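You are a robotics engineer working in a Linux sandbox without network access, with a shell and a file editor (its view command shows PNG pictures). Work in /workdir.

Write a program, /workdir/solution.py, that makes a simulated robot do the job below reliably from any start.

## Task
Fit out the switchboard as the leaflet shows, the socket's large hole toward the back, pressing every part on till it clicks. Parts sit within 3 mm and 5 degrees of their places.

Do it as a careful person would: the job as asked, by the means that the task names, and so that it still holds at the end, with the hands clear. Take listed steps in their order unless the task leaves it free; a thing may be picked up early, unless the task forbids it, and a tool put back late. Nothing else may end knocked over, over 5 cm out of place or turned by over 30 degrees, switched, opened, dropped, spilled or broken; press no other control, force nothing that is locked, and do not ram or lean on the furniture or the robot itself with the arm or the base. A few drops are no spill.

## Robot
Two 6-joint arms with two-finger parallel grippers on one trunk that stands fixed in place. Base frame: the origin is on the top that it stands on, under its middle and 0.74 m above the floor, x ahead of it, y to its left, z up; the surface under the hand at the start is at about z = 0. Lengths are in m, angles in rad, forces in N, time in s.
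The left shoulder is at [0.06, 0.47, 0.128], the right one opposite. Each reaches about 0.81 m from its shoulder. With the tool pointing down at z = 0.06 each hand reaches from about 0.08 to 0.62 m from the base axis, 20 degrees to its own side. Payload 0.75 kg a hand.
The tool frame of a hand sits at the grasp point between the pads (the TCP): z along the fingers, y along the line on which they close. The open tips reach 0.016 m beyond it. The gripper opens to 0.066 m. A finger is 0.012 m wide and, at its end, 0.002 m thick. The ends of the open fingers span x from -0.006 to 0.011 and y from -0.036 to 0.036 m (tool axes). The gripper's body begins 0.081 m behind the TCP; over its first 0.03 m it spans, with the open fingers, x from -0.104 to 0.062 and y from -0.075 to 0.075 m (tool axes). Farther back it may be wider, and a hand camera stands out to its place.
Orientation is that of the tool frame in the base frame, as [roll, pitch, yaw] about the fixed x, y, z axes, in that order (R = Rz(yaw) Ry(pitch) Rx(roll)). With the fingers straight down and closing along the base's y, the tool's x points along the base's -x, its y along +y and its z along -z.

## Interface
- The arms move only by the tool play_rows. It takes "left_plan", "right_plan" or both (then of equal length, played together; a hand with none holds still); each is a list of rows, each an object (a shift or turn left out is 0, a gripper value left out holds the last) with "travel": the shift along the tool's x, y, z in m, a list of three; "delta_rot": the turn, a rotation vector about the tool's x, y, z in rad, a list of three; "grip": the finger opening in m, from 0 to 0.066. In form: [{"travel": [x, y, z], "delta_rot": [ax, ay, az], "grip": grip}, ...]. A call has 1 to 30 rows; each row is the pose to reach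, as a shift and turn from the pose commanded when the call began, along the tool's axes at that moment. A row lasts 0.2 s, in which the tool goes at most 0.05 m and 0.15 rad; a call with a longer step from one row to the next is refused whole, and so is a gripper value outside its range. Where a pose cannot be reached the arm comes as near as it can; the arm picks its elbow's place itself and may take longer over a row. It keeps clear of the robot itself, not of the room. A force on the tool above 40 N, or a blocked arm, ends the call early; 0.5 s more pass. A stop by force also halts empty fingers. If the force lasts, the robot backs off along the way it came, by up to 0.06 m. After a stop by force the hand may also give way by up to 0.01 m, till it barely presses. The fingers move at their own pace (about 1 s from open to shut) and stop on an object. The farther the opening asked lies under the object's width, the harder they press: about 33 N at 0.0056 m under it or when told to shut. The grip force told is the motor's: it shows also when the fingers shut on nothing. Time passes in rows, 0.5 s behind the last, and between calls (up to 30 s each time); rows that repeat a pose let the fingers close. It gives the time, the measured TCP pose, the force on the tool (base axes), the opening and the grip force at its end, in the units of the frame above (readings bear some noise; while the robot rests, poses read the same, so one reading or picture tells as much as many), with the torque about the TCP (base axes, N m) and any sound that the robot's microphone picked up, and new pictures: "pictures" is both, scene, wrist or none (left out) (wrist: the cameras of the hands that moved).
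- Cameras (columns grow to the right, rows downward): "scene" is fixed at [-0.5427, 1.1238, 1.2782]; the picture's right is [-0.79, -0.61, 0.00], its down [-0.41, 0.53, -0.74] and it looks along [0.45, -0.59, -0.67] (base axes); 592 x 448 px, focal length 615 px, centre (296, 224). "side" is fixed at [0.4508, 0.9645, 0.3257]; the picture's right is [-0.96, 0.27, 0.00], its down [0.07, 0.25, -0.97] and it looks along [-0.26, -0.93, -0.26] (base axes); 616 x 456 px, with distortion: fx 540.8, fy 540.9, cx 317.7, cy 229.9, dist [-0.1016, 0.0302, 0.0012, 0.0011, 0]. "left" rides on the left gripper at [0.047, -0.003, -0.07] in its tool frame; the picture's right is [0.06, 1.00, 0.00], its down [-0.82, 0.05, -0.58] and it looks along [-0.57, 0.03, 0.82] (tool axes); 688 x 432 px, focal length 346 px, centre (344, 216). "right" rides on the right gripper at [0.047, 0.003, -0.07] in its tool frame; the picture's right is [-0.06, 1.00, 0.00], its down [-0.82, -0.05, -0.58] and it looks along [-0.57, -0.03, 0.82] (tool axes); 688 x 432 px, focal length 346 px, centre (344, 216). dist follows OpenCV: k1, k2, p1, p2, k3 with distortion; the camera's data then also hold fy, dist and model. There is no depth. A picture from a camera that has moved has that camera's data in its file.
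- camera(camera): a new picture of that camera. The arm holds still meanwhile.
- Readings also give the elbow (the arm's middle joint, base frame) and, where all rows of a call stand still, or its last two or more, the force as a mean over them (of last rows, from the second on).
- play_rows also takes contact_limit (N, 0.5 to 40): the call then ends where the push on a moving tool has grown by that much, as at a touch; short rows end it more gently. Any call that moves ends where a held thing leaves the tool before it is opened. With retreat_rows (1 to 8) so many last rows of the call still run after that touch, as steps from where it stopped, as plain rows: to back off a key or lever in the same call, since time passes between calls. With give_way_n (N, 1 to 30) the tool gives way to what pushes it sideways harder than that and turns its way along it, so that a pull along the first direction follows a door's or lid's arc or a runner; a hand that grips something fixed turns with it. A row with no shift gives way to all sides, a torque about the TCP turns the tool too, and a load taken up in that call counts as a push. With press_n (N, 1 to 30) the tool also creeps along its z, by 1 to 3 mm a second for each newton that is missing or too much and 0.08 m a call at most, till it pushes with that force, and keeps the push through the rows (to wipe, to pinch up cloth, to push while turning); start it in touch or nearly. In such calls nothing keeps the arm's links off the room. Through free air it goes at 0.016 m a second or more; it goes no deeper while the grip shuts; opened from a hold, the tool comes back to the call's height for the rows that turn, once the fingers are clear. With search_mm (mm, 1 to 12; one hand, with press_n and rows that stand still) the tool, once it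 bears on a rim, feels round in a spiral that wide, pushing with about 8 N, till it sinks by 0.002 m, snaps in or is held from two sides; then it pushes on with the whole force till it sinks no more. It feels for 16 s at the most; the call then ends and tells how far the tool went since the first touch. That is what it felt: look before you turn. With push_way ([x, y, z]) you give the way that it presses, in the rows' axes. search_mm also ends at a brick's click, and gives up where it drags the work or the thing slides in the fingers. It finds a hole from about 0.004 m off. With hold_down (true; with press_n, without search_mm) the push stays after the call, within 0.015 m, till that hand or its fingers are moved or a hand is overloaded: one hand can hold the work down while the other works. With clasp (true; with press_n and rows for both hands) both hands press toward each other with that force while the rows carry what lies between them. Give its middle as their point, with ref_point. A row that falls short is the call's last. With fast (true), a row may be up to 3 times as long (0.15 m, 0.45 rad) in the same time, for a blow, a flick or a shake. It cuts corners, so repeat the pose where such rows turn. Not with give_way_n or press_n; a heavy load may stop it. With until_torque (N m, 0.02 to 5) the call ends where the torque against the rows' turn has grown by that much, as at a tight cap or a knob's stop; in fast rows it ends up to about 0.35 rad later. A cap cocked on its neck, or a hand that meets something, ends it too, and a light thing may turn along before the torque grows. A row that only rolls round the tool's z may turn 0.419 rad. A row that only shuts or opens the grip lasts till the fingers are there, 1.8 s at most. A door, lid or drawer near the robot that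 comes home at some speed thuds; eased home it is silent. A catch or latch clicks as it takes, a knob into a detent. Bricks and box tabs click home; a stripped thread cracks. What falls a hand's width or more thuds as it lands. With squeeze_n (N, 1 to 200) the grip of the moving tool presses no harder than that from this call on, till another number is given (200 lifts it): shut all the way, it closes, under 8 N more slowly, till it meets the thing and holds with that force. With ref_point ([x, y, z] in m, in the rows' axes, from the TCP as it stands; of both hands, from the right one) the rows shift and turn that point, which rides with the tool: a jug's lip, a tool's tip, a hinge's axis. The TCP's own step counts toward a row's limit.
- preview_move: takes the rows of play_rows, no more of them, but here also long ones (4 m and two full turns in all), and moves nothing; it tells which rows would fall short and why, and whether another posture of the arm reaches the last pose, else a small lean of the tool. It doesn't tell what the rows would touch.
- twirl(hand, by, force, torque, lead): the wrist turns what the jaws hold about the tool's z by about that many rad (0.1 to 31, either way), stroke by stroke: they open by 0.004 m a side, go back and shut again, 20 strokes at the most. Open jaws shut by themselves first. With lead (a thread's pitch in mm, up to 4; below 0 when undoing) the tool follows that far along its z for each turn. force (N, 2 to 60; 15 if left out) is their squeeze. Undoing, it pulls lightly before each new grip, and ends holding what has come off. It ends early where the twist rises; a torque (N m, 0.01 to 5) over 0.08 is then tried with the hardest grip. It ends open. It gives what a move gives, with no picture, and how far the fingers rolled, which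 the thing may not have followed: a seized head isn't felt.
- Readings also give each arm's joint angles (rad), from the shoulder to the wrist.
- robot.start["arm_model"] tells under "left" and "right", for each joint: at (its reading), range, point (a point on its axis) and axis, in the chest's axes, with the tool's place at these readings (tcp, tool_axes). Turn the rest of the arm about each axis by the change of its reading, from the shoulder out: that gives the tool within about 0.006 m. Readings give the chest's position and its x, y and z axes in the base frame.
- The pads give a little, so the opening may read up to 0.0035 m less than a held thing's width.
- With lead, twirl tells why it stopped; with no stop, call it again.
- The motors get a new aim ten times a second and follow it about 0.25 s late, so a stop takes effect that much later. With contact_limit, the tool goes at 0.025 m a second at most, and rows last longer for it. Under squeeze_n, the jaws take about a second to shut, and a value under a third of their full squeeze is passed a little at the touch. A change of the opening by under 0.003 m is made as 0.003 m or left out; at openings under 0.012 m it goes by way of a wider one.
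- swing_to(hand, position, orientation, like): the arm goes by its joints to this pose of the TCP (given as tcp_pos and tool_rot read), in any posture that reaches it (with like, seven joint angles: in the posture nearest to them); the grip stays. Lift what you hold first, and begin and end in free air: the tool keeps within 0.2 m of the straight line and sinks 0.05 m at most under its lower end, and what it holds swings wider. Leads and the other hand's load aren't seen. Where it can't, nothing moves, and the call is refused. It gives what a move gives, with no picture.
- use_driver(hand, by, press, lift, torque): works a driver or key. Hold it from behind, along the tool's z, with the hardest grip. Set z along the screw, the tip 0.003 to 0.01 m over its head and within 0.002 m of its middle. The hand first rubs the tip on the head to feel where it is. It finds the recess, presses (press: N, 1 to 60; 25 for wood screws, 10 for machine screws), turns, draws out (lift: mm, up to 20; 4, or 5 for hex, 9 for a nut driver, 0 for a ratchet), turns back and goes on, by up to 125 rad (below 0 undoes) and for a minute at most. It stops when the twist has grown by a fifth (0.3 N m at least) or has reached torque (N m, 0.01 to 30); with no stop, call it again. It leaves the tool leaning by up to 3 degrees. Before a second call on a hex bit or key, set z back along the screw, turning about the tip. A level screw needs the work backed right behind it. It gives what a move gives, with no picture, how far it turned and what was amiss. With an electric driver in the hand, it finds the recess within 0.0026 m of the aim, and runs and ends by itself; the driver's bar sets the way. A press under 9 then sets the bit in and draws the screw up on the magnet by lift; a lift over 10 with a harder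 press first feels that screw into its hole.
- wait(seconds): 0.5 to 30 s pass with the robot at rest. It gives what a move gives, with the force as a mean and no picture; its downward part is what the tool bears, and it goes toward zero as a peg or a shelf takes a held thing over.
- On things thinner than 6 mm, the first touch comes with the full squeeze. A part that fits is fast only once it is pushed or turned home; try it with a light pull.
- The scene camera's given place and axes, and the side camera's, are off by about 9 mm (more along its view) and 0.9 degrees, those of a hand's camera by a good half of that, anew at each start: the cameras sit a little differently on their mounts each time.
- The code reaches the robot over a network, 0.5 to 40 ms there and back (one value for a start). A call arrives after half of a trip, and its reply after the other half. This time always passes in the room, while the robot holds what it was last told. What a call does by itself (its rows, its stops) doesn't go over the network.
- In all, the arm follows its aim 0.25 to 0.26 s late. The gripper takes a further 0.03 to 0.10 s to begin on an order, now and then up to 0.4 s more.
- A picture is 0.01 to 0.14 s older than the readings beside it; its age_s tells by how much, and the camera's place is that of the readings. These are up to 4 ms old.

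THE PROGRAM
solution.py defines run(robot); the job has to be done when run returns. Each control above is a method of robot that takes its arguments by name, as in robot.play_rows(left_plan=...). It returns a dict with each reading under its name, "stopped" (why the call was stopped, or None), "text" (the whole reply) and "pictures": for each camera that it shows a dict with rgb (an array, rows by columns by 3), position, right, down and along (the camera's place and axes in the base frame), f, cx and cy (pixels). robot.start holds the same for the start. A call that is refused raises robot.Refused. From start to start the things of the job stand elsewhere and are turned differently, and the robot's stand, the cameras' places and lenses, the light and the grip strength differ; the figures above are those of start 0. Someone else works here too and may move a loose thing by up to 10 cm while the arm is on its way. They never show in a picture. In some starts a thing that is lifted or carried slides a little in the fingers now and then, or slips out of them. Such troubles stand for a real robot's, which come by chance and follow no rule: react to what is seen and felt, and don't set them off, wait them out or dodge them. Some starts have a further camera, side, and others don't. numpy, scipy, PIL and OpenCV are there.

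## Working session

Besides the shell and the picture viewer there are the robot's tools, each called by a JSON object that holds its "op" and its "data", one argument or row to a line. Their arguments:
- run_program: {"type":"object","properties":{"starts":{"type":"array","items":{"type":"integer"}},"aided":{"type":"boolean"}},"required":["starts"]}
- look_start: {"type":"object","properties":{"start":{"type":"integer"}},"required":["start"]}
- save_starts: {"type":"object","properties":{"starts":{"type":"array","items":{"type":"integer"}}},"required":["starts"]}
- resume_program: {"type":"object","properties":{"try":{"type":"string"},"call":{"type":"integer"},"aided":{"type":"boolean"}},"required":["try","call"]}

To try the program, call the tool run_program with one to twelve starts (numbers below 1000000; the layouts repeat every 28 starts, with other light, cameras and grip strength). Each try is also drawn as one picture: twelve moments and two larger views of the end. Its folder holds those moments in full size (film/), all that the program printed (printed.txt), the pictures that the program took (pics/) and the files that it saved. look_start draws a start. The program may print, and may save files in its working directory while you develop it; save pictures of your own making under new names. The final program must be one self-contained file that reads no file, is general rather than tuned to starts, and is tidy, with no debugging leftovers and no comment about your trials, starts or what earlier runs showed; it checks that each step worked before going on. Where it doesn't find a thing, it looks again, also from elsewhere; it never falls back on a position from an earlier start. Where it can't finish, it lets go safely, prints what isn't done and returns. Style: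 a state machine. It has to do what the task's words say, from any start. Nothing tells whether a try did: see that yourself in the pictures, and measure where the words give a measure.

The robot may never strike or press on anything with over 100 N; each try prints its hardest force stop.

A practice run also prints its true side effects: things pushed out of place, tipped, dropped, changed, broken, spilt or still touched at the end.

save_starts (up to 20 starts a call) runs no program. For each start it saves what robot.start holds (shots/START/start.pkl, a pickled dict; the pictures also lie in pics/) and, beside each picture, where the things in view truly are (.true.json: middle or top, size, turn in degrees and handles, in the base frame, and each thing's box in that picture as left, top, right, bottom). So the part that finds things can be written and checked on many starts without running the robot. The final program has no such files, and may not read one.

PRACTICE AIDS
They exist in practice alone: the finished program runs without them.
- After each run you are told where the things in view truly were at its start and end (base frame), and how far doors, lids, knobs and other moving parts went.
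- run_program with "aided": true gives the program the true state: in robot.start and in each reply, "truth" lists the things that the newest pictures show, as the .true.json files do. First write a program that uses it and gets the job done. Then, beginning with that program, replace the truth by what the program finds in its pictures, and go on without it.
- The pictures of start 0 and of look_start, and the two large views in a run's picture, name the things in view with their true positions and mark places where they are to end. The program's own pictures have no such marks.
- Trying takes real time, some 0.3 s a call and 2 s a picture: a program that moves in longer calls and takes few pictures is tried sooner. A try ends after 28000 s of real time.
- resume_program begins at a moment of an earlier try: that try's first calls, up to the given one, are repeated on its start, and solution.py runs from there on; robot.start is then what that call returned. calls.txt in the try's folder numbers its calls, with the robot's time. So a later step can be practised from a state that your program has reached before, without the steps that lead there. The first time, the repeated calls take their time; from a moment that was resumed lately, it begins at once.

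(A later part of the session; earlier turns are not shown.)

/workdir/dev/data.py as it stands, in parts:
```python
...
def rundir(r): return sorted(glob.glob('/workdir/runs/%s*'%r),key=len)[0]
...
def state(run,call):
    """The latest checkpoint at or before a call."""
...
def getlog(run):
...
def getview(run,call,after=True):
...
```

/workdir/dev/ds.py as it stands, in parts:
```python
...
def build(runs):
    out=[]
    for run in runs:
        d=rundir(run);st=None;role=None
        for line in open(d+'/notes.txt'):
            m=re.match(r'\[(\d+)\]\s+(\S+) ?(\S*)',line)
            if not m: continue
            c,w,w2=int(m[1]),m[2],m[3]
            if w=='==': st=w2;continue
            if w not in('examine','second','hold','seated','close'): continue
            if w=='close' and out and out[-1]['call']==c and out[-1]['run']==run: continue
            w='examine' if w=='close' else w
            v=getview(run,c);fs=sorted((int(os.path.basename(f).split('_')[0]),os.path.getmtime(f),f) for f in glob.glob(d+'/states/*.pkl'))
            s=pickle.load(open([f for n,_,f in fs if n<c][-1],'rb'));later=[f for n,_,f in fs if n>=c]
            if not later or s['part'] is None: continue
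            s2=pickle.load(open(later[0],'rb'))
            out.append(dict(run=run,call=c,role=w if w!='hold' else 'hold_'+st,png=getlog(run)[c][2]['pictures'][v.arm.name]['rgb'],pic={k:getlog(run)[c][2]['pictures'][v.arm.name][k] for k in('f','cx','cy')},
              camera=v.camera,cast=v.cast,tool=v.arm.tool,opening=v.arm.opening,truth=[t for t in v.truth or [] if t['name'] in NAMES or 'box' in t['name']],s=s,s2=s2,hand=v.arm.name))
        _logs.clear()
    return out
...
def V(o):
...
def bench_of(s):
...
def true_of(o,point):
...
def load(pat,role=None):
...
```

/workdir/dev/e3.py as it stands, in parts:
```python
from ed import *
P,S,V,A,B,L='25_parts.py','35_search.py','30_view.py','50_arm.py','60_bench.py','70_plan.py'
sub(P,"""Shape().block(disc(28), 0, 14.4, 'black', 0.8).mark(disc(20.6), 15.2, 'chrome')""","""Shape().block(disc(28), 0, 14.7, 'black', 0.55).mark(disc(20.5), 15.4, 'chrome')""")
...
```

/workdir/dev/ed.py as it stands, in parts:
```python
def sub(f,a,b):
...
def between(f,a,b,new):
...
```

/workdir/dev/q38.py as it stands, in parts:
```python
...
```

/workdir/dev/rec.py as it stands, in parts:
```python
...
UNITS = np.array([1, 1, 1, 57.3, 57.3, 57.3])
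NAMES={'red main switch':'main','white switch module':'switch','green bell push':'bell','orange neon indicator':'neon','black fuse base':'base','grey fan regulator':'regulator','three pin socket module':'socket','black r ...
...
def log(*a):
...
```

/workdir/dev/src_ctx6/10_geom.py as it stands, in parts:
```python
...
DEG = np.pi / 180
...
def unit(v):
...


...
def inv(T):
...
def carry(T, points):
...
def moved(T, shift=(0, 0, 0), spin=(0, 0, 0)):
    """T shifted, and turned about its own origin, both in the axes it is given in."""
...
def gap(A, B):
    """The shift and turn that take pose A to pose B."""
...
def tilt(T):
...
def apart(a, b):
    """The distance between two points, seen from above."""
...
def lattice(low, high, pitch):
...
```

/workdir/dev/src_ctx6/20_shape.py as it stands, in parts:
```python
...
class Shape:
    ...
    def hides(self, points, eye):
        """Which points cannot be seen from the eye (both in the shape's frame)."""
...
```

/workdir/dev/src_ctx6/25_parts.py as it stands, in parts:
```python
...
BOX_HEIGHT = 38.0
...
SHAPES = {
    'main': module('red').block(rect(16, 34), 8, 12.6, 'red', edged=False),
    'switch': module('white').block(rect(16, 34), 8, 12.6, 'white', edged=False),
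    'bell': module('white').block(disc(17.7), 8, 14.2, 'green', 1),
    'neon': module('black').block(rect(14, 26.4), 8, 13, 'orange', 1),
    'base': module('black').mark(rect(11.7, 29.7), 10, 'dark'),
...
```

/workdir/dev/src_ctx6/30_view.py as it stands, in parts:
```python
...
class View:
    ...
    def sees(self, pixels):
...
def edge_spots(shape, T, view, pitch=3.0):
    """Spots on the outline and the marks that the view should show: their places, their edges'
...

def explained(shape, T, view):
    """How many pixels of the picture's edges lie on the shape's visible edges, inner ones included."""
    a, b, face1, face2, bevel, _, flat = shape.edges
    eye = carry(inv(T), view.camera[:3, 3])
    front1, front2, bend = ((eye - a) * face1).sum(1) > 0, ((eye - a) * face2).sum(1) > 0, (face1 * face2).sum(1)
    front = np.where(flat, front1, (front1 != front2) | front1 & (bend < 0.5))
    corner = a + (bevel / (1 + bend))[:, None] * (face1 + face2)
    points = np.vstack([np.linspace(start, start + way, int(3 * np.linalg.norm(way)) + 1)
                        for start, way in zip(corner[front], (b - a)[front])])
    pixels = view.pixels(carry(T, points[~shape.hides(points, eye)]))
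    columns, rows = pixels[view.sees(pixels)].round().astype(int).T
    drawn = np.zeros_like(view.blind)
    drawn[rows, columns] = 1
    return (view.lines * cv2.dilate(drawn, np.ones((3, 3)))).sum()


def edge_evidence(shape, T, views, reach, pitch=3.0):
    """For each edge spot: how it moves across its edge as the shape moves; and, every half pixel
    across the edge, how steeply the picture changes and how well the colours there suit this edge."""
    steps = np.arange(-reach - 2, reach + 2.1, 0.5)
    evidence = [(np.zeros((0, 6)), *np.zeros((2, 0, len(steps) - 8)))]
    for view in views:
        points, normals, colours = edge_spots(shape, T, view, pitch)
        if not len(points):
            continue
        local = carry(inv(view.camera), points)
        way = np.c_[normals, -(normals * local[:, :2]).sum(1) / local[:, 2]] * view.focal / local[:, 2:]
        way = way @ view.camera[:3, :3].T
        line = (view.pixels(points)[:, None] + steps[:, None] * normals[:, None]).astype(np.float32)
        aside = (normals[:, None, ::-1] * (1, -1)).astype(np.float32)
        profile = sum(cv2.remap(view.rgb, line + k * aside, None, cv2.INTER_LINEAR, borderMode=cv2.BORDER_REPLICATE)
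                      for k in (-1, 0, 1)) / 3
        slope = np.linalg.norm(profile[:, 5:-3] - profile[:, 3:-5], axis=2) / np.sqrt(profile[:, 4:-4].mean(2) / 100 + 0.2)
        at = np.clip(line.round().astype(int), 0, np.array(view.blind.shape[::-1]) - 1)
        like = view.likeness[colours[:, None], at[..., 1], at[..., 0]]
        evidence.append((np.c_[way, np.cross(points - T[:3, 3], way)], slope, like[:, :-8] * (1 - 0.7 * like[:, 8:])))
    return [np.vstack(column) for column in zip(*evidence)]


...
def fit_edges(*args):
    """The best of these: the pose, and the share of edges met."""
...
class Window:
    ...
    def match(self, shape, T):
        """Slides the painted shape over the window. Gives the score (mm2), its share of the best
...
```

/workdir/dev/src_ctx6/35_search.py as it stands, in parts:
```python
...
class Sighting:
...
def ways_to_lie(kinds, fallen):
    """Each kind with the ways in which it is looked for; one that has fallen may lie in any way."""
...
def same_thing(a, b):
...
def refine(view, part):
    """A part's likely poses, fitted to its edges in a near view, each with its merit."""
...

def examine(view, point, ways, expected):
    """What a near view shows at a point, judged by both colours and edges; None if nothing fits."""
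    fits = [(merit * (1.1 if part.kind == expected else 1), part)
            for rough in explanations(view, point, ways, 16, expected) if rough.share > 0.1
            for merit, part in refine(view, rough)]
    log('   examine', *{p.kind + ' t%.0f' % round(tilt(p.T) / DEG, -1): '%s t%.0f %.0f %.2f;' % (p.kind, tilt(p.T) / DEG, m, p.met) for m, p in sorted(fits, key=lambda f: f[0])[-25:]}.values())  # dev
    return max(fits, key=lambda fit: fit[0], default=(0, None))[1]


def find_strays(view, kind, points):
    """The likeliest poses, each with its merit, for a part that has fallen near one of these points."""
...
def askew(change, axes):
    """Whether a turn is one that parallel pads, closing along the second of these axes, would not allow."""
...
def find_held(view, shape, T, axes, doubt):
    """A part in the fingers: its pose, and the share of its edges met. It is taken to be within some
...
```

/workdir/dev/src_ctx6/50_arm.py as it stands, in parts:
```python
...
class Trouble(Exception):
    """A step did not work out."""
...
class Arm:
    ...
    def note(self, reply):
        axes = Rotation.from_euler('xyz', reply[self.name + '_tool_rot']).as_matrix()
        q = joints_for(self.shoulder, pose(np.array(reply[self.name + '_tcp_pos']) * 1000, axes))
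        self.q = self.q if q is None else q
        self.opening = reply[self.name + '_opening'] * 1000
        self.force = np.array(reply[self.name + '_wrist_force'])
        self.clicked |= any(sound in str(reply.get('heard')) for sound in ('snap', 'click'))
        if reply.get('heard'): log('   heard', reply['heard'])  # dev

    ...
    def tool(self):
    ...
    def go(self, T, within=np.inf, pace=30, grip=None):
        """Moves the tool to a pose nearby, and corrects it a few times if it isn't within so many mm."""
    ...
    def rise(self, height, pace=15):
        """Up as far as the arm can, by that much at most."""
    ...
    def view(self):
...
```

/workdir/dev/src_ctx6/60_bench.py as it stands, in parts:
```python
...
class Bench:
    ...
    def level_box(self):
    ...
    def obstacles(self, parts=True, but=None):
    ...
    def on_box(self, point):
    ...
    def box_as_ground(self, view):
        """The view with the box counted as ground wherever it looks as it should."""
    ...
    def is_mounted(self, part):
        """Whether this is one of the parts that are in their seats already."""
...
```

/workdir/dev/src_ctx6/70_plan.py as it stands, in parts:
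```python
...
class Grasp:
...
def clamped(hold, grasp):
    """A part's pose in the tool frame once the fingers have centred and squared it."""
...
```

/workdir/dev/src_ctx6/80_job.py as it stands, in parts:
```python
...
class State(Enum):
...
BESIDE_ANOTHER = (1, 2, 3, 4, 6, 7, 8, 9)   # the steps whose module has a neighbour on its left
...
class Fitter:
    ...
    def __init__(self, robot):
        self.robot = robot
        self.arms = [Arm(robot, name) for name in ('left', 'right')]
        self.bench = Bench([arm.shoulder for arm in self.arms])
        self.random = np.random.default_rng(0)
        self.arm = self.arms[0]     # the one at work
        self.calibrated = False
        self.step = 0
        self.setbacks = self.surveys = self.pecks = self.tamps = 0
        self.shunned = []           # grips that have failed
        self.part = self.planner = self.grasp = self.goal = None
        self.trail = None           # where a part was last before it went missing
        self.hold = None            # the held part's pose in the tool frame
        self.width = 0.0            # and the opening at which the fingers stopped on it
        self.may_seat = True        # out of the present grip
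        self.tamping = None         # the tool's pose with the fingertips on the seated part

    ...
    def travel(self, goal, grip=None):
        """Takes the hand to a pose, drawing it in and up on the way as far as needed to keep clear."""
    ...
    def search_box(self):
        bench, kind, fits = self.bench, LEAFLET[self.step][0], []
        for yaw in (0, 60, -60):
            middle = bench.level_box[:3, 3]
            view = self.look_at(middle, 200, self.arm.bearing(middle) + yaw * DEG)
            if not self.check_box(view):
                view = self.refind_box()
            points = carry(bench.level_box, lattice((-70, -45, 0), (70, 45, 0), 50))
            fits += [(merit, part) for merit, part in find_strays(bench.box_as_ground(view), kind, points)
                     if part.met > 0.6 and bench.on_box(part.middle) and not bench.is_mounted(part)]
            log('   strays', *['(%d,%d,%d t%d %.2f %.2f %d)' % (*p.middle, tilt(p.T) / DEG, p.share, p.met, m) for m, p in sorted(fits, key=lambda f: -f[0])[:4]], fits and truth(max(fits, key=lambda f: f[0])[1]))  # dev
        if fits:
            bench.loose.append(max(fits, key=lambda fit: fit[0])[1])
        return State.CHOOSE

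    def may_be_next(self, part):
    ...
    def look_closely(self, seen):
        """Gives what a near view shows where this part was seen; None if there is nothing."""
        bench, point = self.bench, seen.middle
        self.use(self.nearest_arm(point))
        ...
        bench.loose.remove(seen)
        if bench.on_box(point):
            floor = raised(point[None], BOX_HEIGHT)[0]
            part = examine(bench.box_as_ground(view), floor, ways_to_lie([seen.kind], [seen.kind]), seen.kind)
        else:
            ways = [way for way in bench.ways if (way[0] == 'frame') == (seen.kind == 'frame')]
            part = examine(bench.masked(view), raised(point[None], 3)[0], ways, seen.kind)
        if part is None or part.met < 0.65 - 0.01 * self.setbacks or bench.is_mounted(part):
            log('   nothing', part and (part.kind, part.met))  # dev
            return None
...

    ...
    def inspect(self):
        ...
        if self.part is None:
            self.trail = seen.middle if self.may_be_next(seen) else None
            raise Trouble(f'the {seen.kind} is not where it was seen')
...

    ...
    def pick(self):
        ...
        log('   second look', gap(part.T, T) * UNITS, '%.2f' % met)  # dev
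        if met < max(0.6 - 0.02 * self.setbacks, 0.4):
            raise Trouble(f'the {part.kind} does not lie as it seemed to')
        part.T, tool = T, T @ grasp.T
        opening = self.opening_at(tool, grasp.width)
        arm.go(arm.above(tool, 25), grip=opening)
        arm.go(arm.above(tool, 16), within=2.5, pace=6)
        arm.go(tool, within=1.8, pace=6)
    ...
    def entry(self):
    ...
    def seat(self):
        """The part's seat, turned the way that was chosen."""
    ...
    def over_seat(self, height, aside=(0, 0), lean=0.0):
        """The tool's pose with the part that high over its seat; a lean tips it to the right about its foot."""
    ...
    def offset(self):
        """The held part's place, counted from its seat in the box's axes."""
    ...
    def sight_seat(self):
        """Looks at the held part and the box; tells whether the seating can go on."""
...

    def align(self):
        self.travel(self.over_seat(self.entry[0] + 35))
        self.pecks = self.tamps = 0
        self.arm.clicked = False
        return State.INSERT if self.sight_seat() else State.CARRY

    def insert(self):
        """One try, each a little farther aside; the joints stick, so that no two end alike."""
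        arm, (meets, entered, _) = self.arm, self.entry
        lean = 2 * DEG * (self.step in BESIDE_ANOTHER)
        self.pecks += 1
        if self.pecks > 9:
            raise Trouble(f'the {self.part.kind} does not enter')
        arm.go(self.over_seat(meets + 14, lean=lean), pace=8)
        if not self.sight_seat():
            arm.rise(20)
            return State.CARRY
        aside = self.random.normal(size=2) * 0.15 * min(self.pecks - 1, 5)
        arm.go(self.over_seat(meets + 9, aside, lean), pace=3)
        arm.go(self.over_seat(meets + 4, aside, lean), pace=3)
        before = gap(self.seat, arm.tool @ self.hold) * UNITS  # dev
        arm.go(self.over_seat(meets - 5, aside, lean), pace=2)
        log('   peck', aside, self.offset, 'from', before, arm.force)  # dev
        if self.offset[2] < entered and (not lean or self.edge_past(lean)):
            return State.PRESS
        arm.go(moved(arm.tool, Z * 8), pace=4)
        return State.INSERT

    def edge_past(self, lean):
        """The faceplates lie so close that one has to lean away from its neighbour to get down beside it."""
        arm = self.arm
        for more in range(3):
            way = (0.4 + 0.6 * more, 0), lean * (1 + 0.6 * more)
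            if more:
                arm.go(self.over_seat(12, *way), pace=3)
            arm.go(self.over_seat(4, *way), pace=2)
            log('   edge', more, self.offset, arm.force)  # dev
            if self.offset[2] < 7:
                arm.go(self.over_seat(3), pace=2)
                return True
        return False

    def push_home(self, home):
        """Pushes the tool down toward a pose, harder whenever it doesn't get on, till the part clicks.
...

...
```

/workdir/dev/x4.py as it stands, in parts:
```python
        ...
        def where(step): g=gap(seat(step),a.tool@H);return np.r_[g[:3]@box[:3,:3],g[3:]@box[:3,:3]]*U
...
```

```bash
cd /workdir/dev; cat q10.py; cat > h1.py <<'E'
# chain test of find_held: python3 h1.py TAG ; hold changes over the first 3 looks after a pick
from ds import *
from multiprocessing import Pool
cv2.setNumThreads(1)
def one(f):
    out=[];key=None
    for o in pickle.load(open(f,'rb')):
        s=o['s']
        if not o['role'].startswith('hold') or s['f']['hold'] is None: continue
        k=s['part']['kind'];S=SHAPES[k];kk=(s['f']['width'],s['f']['step'],tuple(s['part']['T'][:3,3]))
        if kk!=key: key=kk;H0=H=s['f']['hold'];n=0;t0=tilt(s['part']['T'])/DEG;ok=o['role']=='hold_CARRY'
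        n+=1
        if n>3 or not ok: continue
        v=V(o);b=bench_of(s);v.screens=[(b.board,b.box)];tool=o['tool'];axes=tool[:3,:3]
        T,met=find_held(v,S,tool@H,axes,4 if n==1 else 1.5);sk=askew(gap(tool@H,T),axes);H=clamped(inv(tool)@T,Grasp(**s['grasp']))
        t=true_of(o,carry(T,S.middle))
        out.append(dict(run=o['run'],call=o['call'],kind=k,n=n,t0=t0,d=gap(H0,H)*(1,1,1,57.3,57.3,57.3),met=met,t=tilt(tool@H)/DEG,tt=t['tilt'],askew=sk))
    return out
if __name__=='__main__':
    if len(sys.argv)<3:
        with Pool(2) as p: R=sum(p.map(one,sorted(glob.glob('/tmp/ds_0*.pkl')),1),[])
        pickle.dump(R,open('/tmp/h1_%s.pkl'%sys.argv[1],'wb'))
    R=pickle.load(open('/tmp/h1_%s.pkl'%sys.argv[1],'rb'));np.set_printoptions(precision=1)
    for k in sorted({r['kind'] for r in R}):
        for lev in (1,0):
            rs=[r for r in R if r['kind']==k and (r['t0']<1.5)==lev]
            if rs:
                e=np.array([abs(r['t']-r['tt']) for r in rs]);d=np.array([r['d'][[0,2,4]] for r in rs])
                print('%-9s'%k,'level' if lev else 'other',len(rs),'tilt err 50/90/100',np.percentile(e,[50,90,100]),'n>2:',(e>2).sum(),'d med',np.median(d,0),'sd',d.std(0),'met',np.percentile([r['met'] for r in rs],[0,10,50]).round(2).tolist(),'askew',sum(r['askew'] for r in rs))
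E
time python3 h1.py old
```

```text
from data import *
import collections
R=sorted(sum([pickle.load(open('/tmp/ex%d.pkl'%i,'rb')) for i in (0,1)],[]),key=lambda r:r[0])
def ev(key,show=False):
    C=collections.Counter();bad=[]
    for n,k,t,c,F in R:
        F=[(b,e,Sighting(**p)) for b,e,p in F];F=[f for f in F if f[2].met>.45 and f[2].share>.12]
        if not F: C['none']+=1;continue
        b,e,p=max(F,key=lambda f:key(*f,k));dt=abs(tilt(p.T)/DEG-t)
        r='kind' if p.kind!=k else 'ok' if dt<4 else 'tilt4' if dt<8 else 'tilt8' if dt<30 else 'flip';C[r]+=1
        if show and r not in('ok','tilt4'): print(n,k,t,r,['%s t%.0f %.0f %.2f e%.0f%s' % (q.kind, tilt(q.T) / DEG, q.score, q.met, e,'*'*int(b>1.05)) for b,e,q in sorted(F,key=lambda f:-key(*f,k))[:4]]);bad.append((n,p))
    return sorted(C.items()),bad
if __name__=='__main__':
  for pe,pm,ps,pb,ex in itertools.product((0,.5,1),(0,1),(.5,1),(0,1),(1,)):
    print(pe,pm,ps,pb,ex,ev(lambda b,e,p,k:e**pe*p.met**pm*max(p.score,0)**ps*b**pb*(ex if p.kind==k else 1))[0])
base      level 64 tilt err 50/90/100 [0.2 0.6 2.1] n>2: 1 d med [-0.3 -1.3 -0.1] sd [0.8 0.6 0.6] met [0.58, 0.83, 0.88] askew 0
base      other 2 tilt err 50/90/100 [1.3 1.6 1.7] n>2: 0 d med [ 0.5  0.4 -3.7] sd [0.2 1.4 0.8] met [0.64, 0.67, 0.75] askew 0
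bell      level 45 tilt err 50/90/100 [0.2 0.5 0.6] n>2: 0 d med [-0.5 -0.4 -0.1] sd [0.3 0.6 0.1] met [0.85, 0.91, 0.95] askew 0
carrier   level 43 tilt err 50/90/100 [0.5 3.7 4.5] n>2: 14 d med [ 0.  -0.3 -0.1] sd [0.8 1.7 1.5] met [0.79, 0.93, 0.97] askew 0
carrier   other 2 tilt err 50/90/100 [0.2 0.3 0.3] n>2: 0 d med [ 0.1 -0.5  0. ] sd [0. 0. 0.] met [0.79, 0.79, 0.8] askew 0
frame     level 22 tilt err 50/90/100 [0.3 0.5 0.6] n>2: 0 d med [-0.9 -0.1  0.1] sd [0.5 0.3 0.1] met [0.77, 0.83, 0.89] askew 0
frame     other 26 tilt err 50/90/100 [0.8 1.5 1.8] n>2: 0 d med [-0.8 -0.3  0.3] sd [0.4 0.4 0.1] met [0.75, 0.82, 0.88] askew 0
knob      level 31 tilt err 50/90/100 [0.4 1.  1.4] n>2: 0 d med [-0.6  0.1  0.1] sd [0.4 0.7 0.2] met [0.92, 0.94, 0.97] askew 0
knob      other 14 tilt err 50/90/100 [1.1 1.4 1.7] n>2: 0 d med [-0.2 -1.5 -0. ] sd [0.8 0.6 0.4] met [0.89, 0.92, 0.96] askew 0
main      level 58 tilt err 50/90/100 [0.3 0.7 9.2] n>2: 1 d med [-0.5 -0.3  0.1] sd [0.7 1.1 1.5] met [0.75, 0.86, 0.96] askew 0
main      other 38 tilt err 50/90/100 [1.5 3.5 7.8] n>2: 12 d med [-0.1 -0.4  0. ] sd [0.7 1.1 3.1] met [0.74, 0.82, 0.92] askew 0
neon      level 73 tilt err 50/90/100 [0.5 1.3 2. ] n>2: 0 d med [-0.5 -0.4  0.4] sd [0.4 1.  0.5] met [0.81, 0.88, 0.94] askew 0
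neon      other 4 tilt err 50/90/100 [0.7 1.8 2. ] n>2: 1 d med [-0.5  0.4 -2. ] sd [0.8 0.1 0.3] met [0.94, 0.95, 0.98] askew 0
regulator level 105 tilt err 50/90/100 [0.3 0.8 1.2] n>2: 0 d med [-0.2 -0.2 -0.1] sd [0.7 1.3 1.9] met [0.61, 0.74, 0.82] askew 0
regulator other 14 tilt err 50/90/100 [0.9 1.6 1.7] n>2: 0 d med [-0.2 -0.2  0.2] sd [0.4 0.7 0.6] met [0.59, 0.67, 0.79] askew 0
socket    level 56 tilt err 50/90/100 [0.7 0.9 1.5] n>2: 0 d med [-0.2 -0.4 -0.1] sd [0.4 0.6 0.4] met [0.7, 0.79, 0.86] askew 0
switch    level 220 tilt err 50/90/100 [0.3 0.8 9.2] n>2: 1 d med [-0.3  0.4 -0. ] sd [1.  0.8 1. ] met [0.79, 0.9, 0.96] askew 0
switch    other 93 tilt err 50/90/100 [ 2.2  6.  65.1] n>2: 50 d med [-0.1 -0.3 -0. ] sd [0.9 1.1 3.4] met [0.15, 0.85, 0.94] askew 2
real	8m13.629s
user	16m0.082s
sys	0m7.647s
```

```bash
cd /workdir/dev; cat > e.py <<'E'
from ed import *
between('30_view.py','def explained(','def edge_evidence','''def explained(shape, T, view):
    """How many pixels of the picture's edges lie on the shape's visible edges, inner ones included."""
    a, b, face1, face2, bevel, _, flat = shape.edges
    eye = carry(inv(T), view.camera[:3, 3])
    front1, front2, bend = ((eye - a) * face1).sum(1) > 0, ((eye - a) * face2).sum(1) > 0, (face1 * face2).sum(1)
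    front = np.where(flat, front1, (front1 != front2) | front1 & (bend < 0.5))
    out = unit(np.cross(b - a, a - eye))
    out *= np.sign((out * (face1 + face2)).sum(1))[:, None]
    out = np.where((front1 != front2)[:, None], out, unit(face1 + face2))
    count = (3 * np.linalg.norm(b - a, axis=1) + 1).astype(int) * front
    edge = np.repeat(np.arange(len(a)), count)
    core = a[edge] + (b - a)[edge] * ((np.arange(len(edge)) - (count.cumsum() - count)[edge] + 0.5) / count[edge])[:, None]
    visible = ~shape.hides(core + ((bevel / (1 + bend))[:, None] * (face1 + face2))[edge], eye)
    pixels = view.pixels(carry(T, (core + (bevel[:, None] * out)[edge])[visible]))
    columns, rows = pixels[view.sees(pixels)].round().astype(int).T
    drawn = np.zeros_like(view.blind)
    drawn[rows, columns] = 1
    return (view.lines * cv2.dilate(drawn, np.ones((3, 3)))).sum()


''')
E
cat ed.py; python3 e.py; python3 q38.py | grep -E "^(588|669)"; grep -n -A3 "^def edge_evidence" src/30_view.py | head
```

```text
def sub(f,a,b):
    f='/workdir/dev/src/'+f;s=open(f).read();assert s.count(a)==1,(f,a,s.count(a));open(f,'w').write(s.replace(a,b,1))
def between(f,a,b,new):
    f='/workdir/dev/src/'+f;s=open(f).read();i=s.index(a);j=s.index(b,i) if b else len(s);open(f,'w').write(s[:i]+new+s[j:])
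J='80_job.py'
588 0.12 [-0.  0. -0. -0. -0.  0.] 0.80 0.95 482 119
588 0.12 [-0.  0. -0. -0. -0.  0.] 0.80 0.95 482 119
588 0.12 [-0.  0. -0. -0. -0.  0.] 0.81 0.96 482 119
588 0.12 [-0.  0. -0. -0. -0.  0.] 0.80 0.95 482 118
588 0.12 [-0.  0. -0. -0. -0.  0.] 0.80 0.95 482 119
588 4 [ 0.2 -0.  -0.6 -0.  -0.6  0. ] 0.80 0.94 484 120
588 4 [ 0.7  0.1 -2.8 -0.  -3.7  0. ] 0.79 0.96 295 120
588 4 [ 0.7  0.1 -2.8 -0.  -3.6  0. ] 0.80 0.96 294 120
588 4 [ 0.7  0.1 -2.8 -0.  -3.7  0. ] 0.79 0.96 295 120
588 4 [ 0.7  0.1 -2.8 -0.  -3.6  0. ] 0.79 0.96 294 120
588 4 [ -1.   -0.    0.2  -0.  -16.8   0. ] 0.36 0.47 162 89
588 4 [ 0.8  0.1 -3.1  0.  -3.8  0. ] 0.79 0.97 297 121
588 4 [ 0.8  0.1 -3.1  0.  -3.9  0. ] 0.79 0.97 298 121
588 4 [ 0.8  0.1 -3.1  0.  -3.9  0. ] 0.79 0.97 297 121
588 4 [ -1.4   0.1   0.7   0.  -20.    0. ] 0.57 0.83 275 89
588 4 [ 0.5 -0.2 -0.4 -0.  17.5  0. ] 0.37 0.61 280 86
588 4 [ 0.4  0.  -2.1 -0.  -3.3  0. ] 0.69 0.88 295 120
588 4 [ 0.4 -0.  -2.1 -0.  -3.3  0. ] 0.70 0.90 295 120
588 4 [ 0.4  0.  -2.2 -0.  -3.3  0. ] 0.70 0.90 296 120
588 4 [ 1.4 -0.  -0.4 -0.   5.2  0. ] 0.52 0.72 487 118
669 0.12 [-1.1 -0.   4.3 -0.  -0.1  0. ] 0.58 0.73 403 128
669 0.12 [ 0.7  0.1  1.2 -0.   0.   0. ] 0.66 0.78 361 130
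669 0.12 [ 0.8  0.1  1.2 -0.   0.   0. ] 0.65 0.77 363 130
669 0.12 [ 0.7  0.1  1.3 -0.   0.   0.1] 0.66 0.79 361 130
669 0.12 [ 0.7 -0.2  1.3 -0.   0.   0.1] 0.65 0.76 370 130
669 4 [-0.4 -0.   2.6 -0.  -1.5  0. ] 0.62 0.75 339 127
669 4 [ 0.5 -0.   2.  -0.   0.5  0.1] 0.85 0.99 428 129
669 4 [ 0.6  0.2  1.5 -0.   0.   0.1] 0.82 0.96 365 129
669 4 [ 0.6  0.2  1.4 -0.  -0.   0.1] 0.83 0.96 358 130
669 4 [ 0.3 -0.   2.9 -0.   2.3  0.1] 0.77 0.99 544 126
669 4 [ 0.2 -0.1  1.3 -0.  -8.8  0. ] 0.36 0.46 243 97
669 4 [ 0.6 -0.   1.7 -0.   0.1  0.1] 0.81 0.99 390 129
669 4 [ 0.7  0.2  1.2  0.  -0.2  0.1] 0.79 0.96 345 130
669 4 [ 0.7 -0.2  1.2 -0.  -0.2  0. ] 0.79 0.96 347 130
669 4 [ 0.7  0.2  1.2 -0.  -0.3  0.1] 0.79 0.96 343 130
669 4 [ 0.2 -0.  -1.3 -0.   7.4  0. ] 0.43 0.68 224 96
669 4 [ 1.3  0.5 -1.   0.  -3.4  0. ] 0.58 0.81 402 101
669 4 [ 1.3 -0.1 -1.  -0.  -3.4  0. ] 0.56 0.78 385 101
669 4 [ 0.2 -0.  -1.3 -0.   7.4  0. ] 0.44 0.68 224 96
669 4 [ 0.2 -0.  -1.3 -0.   7.5  0. ] 0.43 0.68 225 96
144:def edge_evidence(shape, T, views, reach, pitch=3.0):
145-    """For each edge spot: how it moves across its edge as the shape moves; and, every half pixel
146-    across the edge, how steeply the picture changes and how well the colours there suit this edge."""
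147-    steps = np.arange(-reach - 2, reach + 2.1, 0.5)
```

```bash
cd /workdir/dev; cat > h3.py <<'E'
# SEARCH_BOX episodes: candidates per view, then joint check
from ds import *
from multiprocessing import Pool
cv2.setNumThreads(1)
def episodes(run):
    L=open(rundir(run)+'/notes.txt').read().split('\n');out=[]
    for i,l in enumerate(L):
        m=re.match(r'\[(\d+)\] == SEARCH_BOX (\d+) (\w+)',l)
        if m:
            cs=[]
            for x in L[i+1:]:
                if '==' in x: break
                if 'strays' in x: cs.append(int(x[1:x.index(']')]))
            if len(cs)==3: out.append((int(m[1]),m[3],cs))
    return out
def one(run):
    out=[];seen={}
    for c0,kind,cs in episodes(run):
        s=state(run,cs[-1]);b=bench_of(s);key=(kind,len(b.done));seen[key]=seen.get(key,0)+1
        if seen[key]>2: continue
        views=[getview(run,c) for c in cs];fits=[]
        points=carry(b.level_box,lattice((-70,-45,0),(70,45,0),50))
        for k,v in enumerate(views):
            fits+=[(k,m,vars(p)) for m,p in find_strays(b.box_as_ground(v),kind,points) if p.met>.5]
        tr=[t for v in views for t in v.truth if NAMES.get(t['name'])==kind]
        out.append(dict(run=run,cs=cs,kind=kind,fits=fits,truth=tr))
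    return out
if __name__=='__main__':
    with Pool(2) as p: R=sum(p.map(one,[os.path.basename(d) for d in sorted(glob.glob('/workdir/runs/023*'))],1),[])
    pickle.dump(R,open('/tmp/h3.pkl','wb'));print(len(R))
E
time python3 h3.py
```

```text
33
real	2m3.989s
user	3m33.334s
sys	0m1.232s
```

```bash
cd /workdir/dev; cat > h4.py <<'E'
from ds import *
from multiprocessing import Pool
cv2.setNumThreads(1)
def one(e):
    run,cs,kind=e['run'],e['cs'],e['kind'];b=bench_of(state(run,cs[-1]));views=[getview(run,c) for c in cs];S=SHAPES[kind]
    s=state(run,cs[-1]);box=[t for t in views[-1].truth if 'box' in t['name']];off=np.array(box[0]['centre'])*1e3+(0,0,19)-b.box[:3,3] if box else 0
    F=[(k,m,Sighting(**p)) for k,m,p in e['fits']];F=[f for f in F if b.on_box(f[2].middle) and not b.is_mounted(f[2])];res=[]
    for v in views: v.screens=[(b.board,b.box)]
    for k in range(3):
        c=[]
        for _,m,p in sorted([f for f in F if f[0]==k],key=lambda f:-f[1]):
            if not any(same_thing(p,q) for q in c): c.append(p)
        for p in c[:2]:
            T,met=fit_edges(S,p.T,views,(3,3,3,4,4,4),8);n=sum(len(edge_spots(S,T,v)[0]) for v in views)
            t=min(e['truth'],key=lambda t:np.linalg.norm(np.array(t['centre'])*1e3-off-carry(T,S.middle)),default=None)
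            res.append((met,n,p.share,p.met,np.linalg.norm(np.array(t['centre'])*1e3-off-carry(T,S.middle)) if t else 99,tilt(T)/DEG,t['tilt'] if t else -1))
    on=[(t['tilt']) for t in e['truth'] if b.on_box(np.array(t['centre'])*1e3-off) and (t['tilt']>5 or t['centre'][2]>.043)]
    return '%s %d %s on:%s '%(run[4:],cs[0],kind,set(on))+' '.join('[%.2f n%d s%.2f m%.2f d%.0f t%.0f/%d]'%r for r in sorted(res,reverse=True)[:3])
with Pool(2) as p: print('\n'.join(p.map(one,pickle.load(open('/tmp/h3.pkl','rb')),4)))
E
time python3 h4.py
```

```text
start14 491 switch on:{0} [0.85 n206 s0.70 m0.96 d3 t1/0] [0.84 n205 s0.73 m0.96 d4 t1/0] [0.83 n205 s0.75 m0.97 d4 t1/0]
start14 553 regulator on:{0} [0.77 n320 s0.49 m0.88 d3 t2/0] [0.77 n320 s0.64 m0.87 d3 t2/0] [0.55 n162 s0.14 m0.77 d93 t109/0]
start14 738 switch on:set() [0.86 n196 s0.30 m0.72 d8 t3/0] [0.77 n55 s0.38 m0.65 d37 t61/0] [0.60 n114 s0.27 m0.69 d17 t54/0]
start14 762 switch on:set() [0.84 n64 s0.36 m0.72 d3 t30/0] [0.70 n128 s0.26 m0.88 d24 t101/0] [0.64 n107 s0.18 m0.86 d15 t57/0]
start14 909 switch on:set() [0.89 n92 s0.31 m0.56 d9 t4/0] [0.84 n140 s0.33 m0.76 d5 t3/0] [0.79 n195 s0.31 m0.86 d9 t3/0]
start14 1000 switch on:set() [0.71 n177 s0.31 m0.87 d21 t2/0] [0.65 n125 s0.39 m0.66 d17 t14/0] [0.61 n195 s0.34 m0.74 d21 t14/0]
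start16 169 base on:{0} [0.81 n89 s0.28 m0.71 d73 t146/0] [0.70 n115 s0.27 m0.78 d80 t169/0] [0.65 n185 s0.25 m0.71 d67 t146/0]
start16 261 switch on:{143} [0.77 n109 s0.26 m0.64 d7 t106/143] [0.68 n116 s0.21 m0.68 d18 t92/143] [0.64 n136 s0.17 m0.80 d92 t87/143]
start16 282 switch on:{143} [0.74 n124 s0.26 m0.70 d6 t103/143] [0.69 n194 s0.27 m0.84 d7 t152/143] [0.61 n102 s0.19 m0.71 d83 t88/143]
start17 133 main on:{0} [0.90 n183 s0.77 m0.98 d0 t1/0] [0.89 n188 s0.82 m0.95 d0 t0/0] [0.49 n285 s0.13 m0.62 d65 t165/0]
start17 366 regulator on:{0} [0.73 n446 s0.56 m0.84 d1 t2/0] [0.73 n446 s0.67 m0.88 d1 t2/0] [0.72 n446 s0.46 m0.82 d1 t2/0]
start17 498 switch on:set() [0.92 n68 s0.34 m0.84 d3 t16/0] [0.84 n91 s0.29 m0.95 d5 t8/0] [0.83 n130 s0.32 m0.88 d12 t17/0]
start17 515 switch on:set() [0.90 n104 s0.27 m0.85 d4 t14/0] [0.78 n79 s0.29 m0.83 d7 t9/0] [0.66 n213 s0.30 m0.84 d26 t6/0]
start18 169 base on:{84} [0.82 n214 s0.46 m0.94 d1 t86/84] [0.81 n213 s0.46 m0.96 d1 t86/84] [0.69 n79 s0.29 m0.88 d63 t95/84]
start18 672 frame on:{6} [0.83 n1196 s0.53 m0.93 d1 t7/6] [0.81 n1199 s0.50 m0.89 d1 t7/6] [0.80 n1179 s0.46 m0.84 d1 t5/6]
start19 177 neon on:{0} [0.95 n94 s0.33 m0.83 d40 t173/0] [0.84 n72 s0.30 m0.99 d53 t107/0] [0.82 n333 s0.26 m0.92 d1 t3/0]
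start19 322 regulator on:{84} [0.74 n225 s0.44 m0.86 d1 t83/84] [0.67 n161 s0.15 m0.73 d79 t110/84] [0.53 n219 s0.13 m0.67 d87 t96/84]
start19 501 switch on:{28} [0.84 n138 s0.26 m0.80 d1 t2/0] [0.73 n156 s0.28 m0.87 d15 t6/0] [0.71 n102 s0.55 m0.72 d16 t65/28]
start19 565 switch on:{0} [0.76 n154 s0.50 m0.98 d2 t1/0] [0.72 n156 s0.80 m0.97 d1 t1/0] [0.62 n73 s0.24 m0.59 d8 t57/0]
start19 864 frame on:{13} [0.84 n1131 s0.58 m0.90 d1 t14/13] [0.84 n1131 s0.58 m0.89 d1 t14/13] [0.84 n1131 s0.40 m0.91 d1 t14/13]
start19 917 frame on:{13} [0.81 n1165 s0.60 m0.88 d1 t14/13] [0.80 n1165 s0.50 m0.81 d1 t14/13] [0.80 n1166 s0.46 m0.73 d1 t14/13]
start22 259 regulator on:{0} [0.83 n306 s0.14 m0.95 d2 t0/0] [0.82 n305 s0.39 m0.85 d2 t0/0] [0.78 n309 s0.45 m0.90 d3 t2/0]
start22 369 switch on:{0} [0.94 n232 s0.74 m0.91 d1 t3/0] [0.94 n232 s0.74 m0.97 d1 t3/0] [0.94 n232 s0.58 m0.96 d1 t3/0]
start22 481 switch on:{0} [0.89 n195 s0.66 m0.91 d2 t7/0] [0.84 n177 s0.28 m0.55 d9 t14/0] [0.68 n201 s0.58 m0.80 d3 t19/0]
start24 264 switch on:set() [0.67 n157 s0.21 m0.81 d129 t123/84] [0.59 n193 s0.20 m0.73 d132 t161/84] [0.47 n166 s0.19 m0.65 d135 t82/84]
start24 285 switch on:set() [0.76 n101 s0.16 m0.71 d117 t177/0] [0.74 n101 s0.18 m0.79 d130 t103/84] [0.71 n142 s0.21 m0.77 d156 t108/84]
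start26 318 regulator on:{43} [0.84 n394 s0.54 m0.93 d1 t43/43] [0.84 n395 s0.43 m0.89 d1 t43/43] [0.84 n394 s0.21 m0.99 d1 t43/43]
start26 383 socket on:{0} [0.85 n398 s0.75 m0.84 d2 t4/0] [0.84 n397 s0.82 m0.96 d2 t5/0] [0.84 n397 s0.60 m0.99 d2 t5/0]
start26 483 switch on:{0} [0.90 n133 s0.22 m0.86 d1 t1/0] [0.77 n221 s0.61 m0.88 d6 t1/0] [0.65 n135 s0.58 m0.75 d4 t54/0]
start26 610 switch on:set() [0.94 n162 s0.32 m0.91 d1 t1/0] [0.90 n136 s0.36 m0.83 d6 t1/0] [0.57 n175 s0.37 m0.56 d19 t6/0]
start26 638 switch on:set() [0.88 n65 s0.29 m0.57 d6 t4/0] [0.74 n216 s0.26 m0.85 d11 t22/0] [0.72 n139 s0.33 m0.77 d37 t4/0]
start26 823 knob on:{136} [0.67 n88 s0.33 m0.84 d87 t79/136] [0.54 n128 s0.72 m0.86 d49 t85/136] [0.49 n51 s0.80 m0.61 d13 t110/136]
start26 840 knob on:{136} [0.72 n106 s0.32 m0.85 d87 t75/136] [0.55 n106 s0.72 m0.85 d47 t83/136] [0.50 n87 s0.13 m0.53 d89 t159/136]
real	0m32.235s
user	0m58.815s
sys	0m2.551s
```

```bash
cd /workdir/dev; cat > e.py <<'E'
from ed import *
between('60_bench.py','    def is_mounted(','    def take_stock','''    def is_possible(self, part):
        """Whether a part can lie like that: on the box it rests on something, and not inside a mounted part."""
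        points = carry(part.T, np.vstack([lattice(*piece, 5) for piece in SHAPES[part.kind].bounds]))
        distances = self.obstacles(parts=False).distances(points)
        return not self.on_box(part.middle) or distances.min() < 5 and (distances[points[:, 2] > BOX_HEIGHT] > -3).all()

''')
E
python3 e.py; cat > h4.py <<'E'
from ds import *
def one(e):
    run,cs,kind=e['run'],e['cs'],e['kind'];b=bench_of(state(run,cs[-1]));S=SHAPES[kind]
    box=[t for t in getlog(run)[cs[-1]][2]['truth'] if 'box' in t['name']];off=np.array(box[0]['centre'])*1e3+(0,0,19)-b.box[:3,3] if box else 0
    F=[(m,Sighting(**p)) for k,m,p in e['fits']];F=[f for f in F if b.on_box(f[1].middle) and b.is_possible(f[1]) and f[1].met>.6];res=[];c=[]
    for m,p in sorted(F,key=lambda f:-f[0]):
        if not any(same_thing(p,q) for q in c):
            c.append(p);t=min(e['truth'],key=lambda t:np.linalg.norm(np.array(t['centre'])*1e3-off-p.middle),default=None)
            res.append((m/1e3,p.share,p.met,np.linalg.norm(np.array(t['centre'])*1e3-off-p.middle) if t else 99,tilt(p.T)/DEG,t['tilt'] if t else -1))
    on=[(t['tilt']) for t in e['truth'] if b.on_box(np.array(t['centre'])*1e3-off) and (t['tilt']>5 or t['centre'][2]>.043)]
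    return '%s %d %s on:%s '%(run[4:],cs[0],kind,set(on))+' '.join('[%.0f s%.2f m%.2f d%.0f t%.0f/%d]'%r for r in res[:3])
print('\n'.join(map(one,pickle.load(open('/tmp/h3.pkl','rb')))))
E
time python3 h4.py
```

```text
start14 491 switch on:{0} [62 s0.75 m0.97 d3 t0/0] [13 s0.25 m0.64 d69 t100/0] [11 s0.33 m0.66 d91 t45/0]
start14 553 regulator on:{0} [176 s0.64 m0.87 d2 t0/0] [22 s0.19 m0.78 d92 t85/0] [14 s0.18 m0.63 d101 t84/0]
start14 738 switch on:set() 
start14 762 switch on:set() [7 s0.13 m0.64 d34 t180/0]
start14 909 switch on:set() 
start14 1000 switch on:set() 
start16 169 base on:{0} [21 s0.23 m0.82 d71 t161/0] [17 s0.24 m0.82 d87 t154/0] [14 s0.31 m0.72 d53 t97/0]
start16 261 switch on:{143} [12 s0.26 m0.64 d9 t108/143] [12 s0.15 m0.71 d83 t84/143] [11 s0.34 m0.65 d107 t41/0]
start16 282 switch on:{143} [23 s0.27 m0.84 d10 t156/143] [15 s0.19 m0.78 d90 t84/143] [14 s0.19 m0.71 d82 t84/143]
start17 133 main on:{0} [71 s0.77 m0.98 d2 t10/0] [5 s0.13 m0.62 d64 t164/0]
start17 366 regulator on:{0} [142 s0.67 m0.88 d0 t0/0] [7 s0.12 m0.62 d49 t108/0]
start17 498 switch on:set() [8 s0.29 m0.67 d80 t77/0]
start17 515 switch on:set() [31 s0.30 m0.84 d25 t11/0] [8 s0.18 m0.68 d67 t108/0]
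start18 169 base on:{84} [46 s0.46 m0.96 d2 t84/84] [25 s0.25 m0.90 d90 t100/84] [22 s0.29 m0.88 d62 t97/84]
start18 672 frame on:{6} [493 s0.53 m0.93 d1 t7/6]
start19 177 neon on:{0} [33 s0.26 m0.92 d0 t0/0] [23 s0.24 m0.82 d58 t161/0] [23 s0.27 m0.88 d49 t145/0]
start19 322 regulator on:{84} [51 s0.44 m0.86 d2 t83/84] [14 s0.15 m0.73 d80 t111/84] [13 s0.13 m0.67 d88 t102/84]
start19 501 switch on:{28} [32 s0.55 m0.72 d12 t73/28]
start19 565 switch on:{0} [89 s0.80 m0.97 d1 t0/0]
start19 864 frame on:{13} [508 s0.58 m0.90 d1 t13/13]
start19 917 frame on:{13} [490 s0.60 m0.88 d1 t12/13]
start22 259 regulator on:{0} [101 s0.45 m0.90 d1 t0/0] [19 s0.19 m0.80 d80 t98/0] [18 s0.18 m0.76 d60 t103/0]
start22 369 switch on:{0} [76 s0.74 m0.97 d1 t0/0] [11 s0.18 m0.66 d45 t104/0]
start22 481 switch on:{0} [68 s0.66 m0.91 d1 t0/0]
start24 264 switch on:set() [19 s0.21 m0.81 d131 t132/84] [14 s0.33 m0.74 d64 t115/84] [12 s0.19 m0.65 d135 t84/84]
start24 285 switch on:set() [19 s0.34 m0.67 d61 t84/84] [17 s0.21 m0.77 d157 t109/84] [14 s0.20 m0.68 d136 t84/84]
start26 318 regulator on:{43} [138 s0.54 m0.93 d2 t42/43] [22 s0.20 m0.76 d75 t84/43] [16 s0.16 m0.79 d97 t81/43]
start26 383 socket on:{0} [191 s0.82 m0.96 d1 t0/0] [19 s0.17 m0.73 d52 t153/0]
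start26 483 switch on:{0} [42 s0.58 m0.75 d6 t55/0]
start26 610 switch on:set() [16 s0.32 m0.90 d9 t0/0]
start26 638 switch on:set() 
start26 823 knob on:{136} 
start26 840 knob on:{136} 
real	0m6.332s
user	0m5.288s
sys	0m0.752s
```

```bash
cd /workdir/dev; cat > e.py <<'E'
from ed import *
sub(J,"if part.met > 0.6 and bench.on_box(part.middle) and not bench.is_mounted(part)]","if part.met + part.share > 1.15 and bench.on_box(part.middle) and bench.is_possible(part)]")
sub(J,"""            part = examine(bench.box_as_ground(view), floor, ways_to_lie([seen.kind], [seen.kind]), seen.kind)
""","""            part = examine(bench.box_as_ground(view), floor, ways_to_lie([seen.kind], [seen.kind]), seen.kind, bench.is_possible)
""")
sub(J,"ways, seen.kind)\n        if part is None or part.met < 0.65 - 0.01 * self.setbacks or bench.is_mounted(part):","ways, seen.kind, bench.is_possible)\n        if part is None or part.met < 0.65 - 0.01 * self.setbacks:")
sub('35_search.py',"def examine(view, point, ways, expected):","def examine(view, point, ways, expected, possible):")
sub('35_search.py',"            for merit, part in refine(view, rough)]\n    log","            for merit, part in refine(view, rough) if possible(part)]\n    log")
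sub(J,"self.trail = seen.middle if self.may_be_next(seen) else None","self.trail = seen.middle if self.may_be_next(seen) and not self.bench.on_box(seen.middle) else None")
sub(J,"""        if met < max(0.6 - 0.02 * self.setbacks, 0.4):
            raise Trouble(f'the {part.kind} does not lie as it seemed to')
        part.T, tool = T, T @ grasp.T
""","""        part.T, tool = T, T @ grasp.T
        if met < max(0.6 - 0.02 * self.setbacks, 0.4) or not self.bench.is_possible(part):
            raise Trouble(f'the {part.kind} does not lie as it seemed to')
""") if 0 else None
sub(J,"""        if met < max(0.6 - 0.02 * self.setbacks, 0.4):
""","""        if met < max(0.6 - 0.02 * self.setbacks, 0.4) or not self.bench.is_possible(Sighting(part.kind, T, 0, 0)):
""")
sub('50_arm.py',"""        self.clicked |= any(sound in str(reply.get('heard')) for sound in ('snap', 'click'))
""","""        heard = str(reply.get('heard'))
        self.clicked = (self.clicked or 'snap' in heard or 'click' in heard) and 'pop' not in heard
""")
between(J,"    def align(self):","    def push_home(",'''    def align(self):
        arm = self.arm
        self.travel(self.over_seat(self.entry[0] + 35))
        self.pecks = self.tamps = 0
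        self.aside = 0.6 * unit((arm.shoulder - self.seat[:3, 3]) @ self.bench.level_box[:3, :2])   # it drifts outward
        arm.clicked = False
        return State.INSERT if self.sight_seat() else State.CARRY

    def insert(self):
        """One try. The joints stick, so that no two end alike; each aims away from where the last one missed."""
        arm, (meets, entered, _) = self.arm, self.entry
        lean = 1.5 * DEG * (self.step in BESIDE_ANOTHER)
        self.pecks += 1
        if self.pecks > 9:
            raise Trouble(f'the {self.part.kind} does not enter')
        for approach in range(3):
            arm.go(self.over_seat(meets + 14, self.aside, lean), pace=8)
            if not approach and not self.sight_seat():
                arm.rise(20)
                return State.CARRY
            arm.go(self.over_seat(meets + 9, self.aside, lean), pace=3)
            arm.go(self.over_seat(meets + 4, self.aside, lean), pace=3)
            log('   near', self.offset[:2] - self.aside - (meets * lean, 0))  # dev
            if apart(self.offset - X * meets * lean, self.aside) < 1.1:
                break
        before = gap(self.seat, arm.tool @ self.hold) * UNITS  # dev
        arm.go(self.over_seat(meets - 5, self.aside, lean), pace=2)
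        log('   peck', self.aside, self.offset, 'from', before, arm.force)  # dev
        if arm.clicked or self.offset[2] < entered and (not lean or self.edge_past()):
            return State.PRESS
        miss = self.offset - X * meets * lean
        self.aside = np.clip(self.aside - np.clip(0.35 * miss[:2], -0.5, 0.5) + self.random.normal(size=2) * 0.15, -2, 2)
        arm.go(moved(arm.tool, Z * 8), pace=4)
        return State.INSERT

    def edge_past(self):
        """The faceplates lie so close that one has to lean away from its neighbour to get down beside it;
        but leaning too far, it jams in its pocket."""
        arm = self.arm
        for again, (aside, lean) in enumerate(((0.3, 1.5), (0.9, 3), (-0.4, 0), (1.5, 4.5), (0, -1))):
            if again:
                arm.go(self.over_seat(12, (aside, 0), lean * DEG), pace=3)
            arm.go(self.over_seat(3.5, (aside, 0), lean * DEG), pace=2)
            log('   edge', again, self.offset, arm.force)  # dev
            if self.offset[2] < 7:
                arm.go(self.over_seat(3), pace=2)
                return True
        return False

''')
sub(J,"        self.tamping = None         #","        self.aside = None           # how far the next try at the seat aims off its middle\n        self.tamping = None         #")
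E
python3 e.py; python3 build.py dev; python3 lint.py
```

```text
(no output)
```

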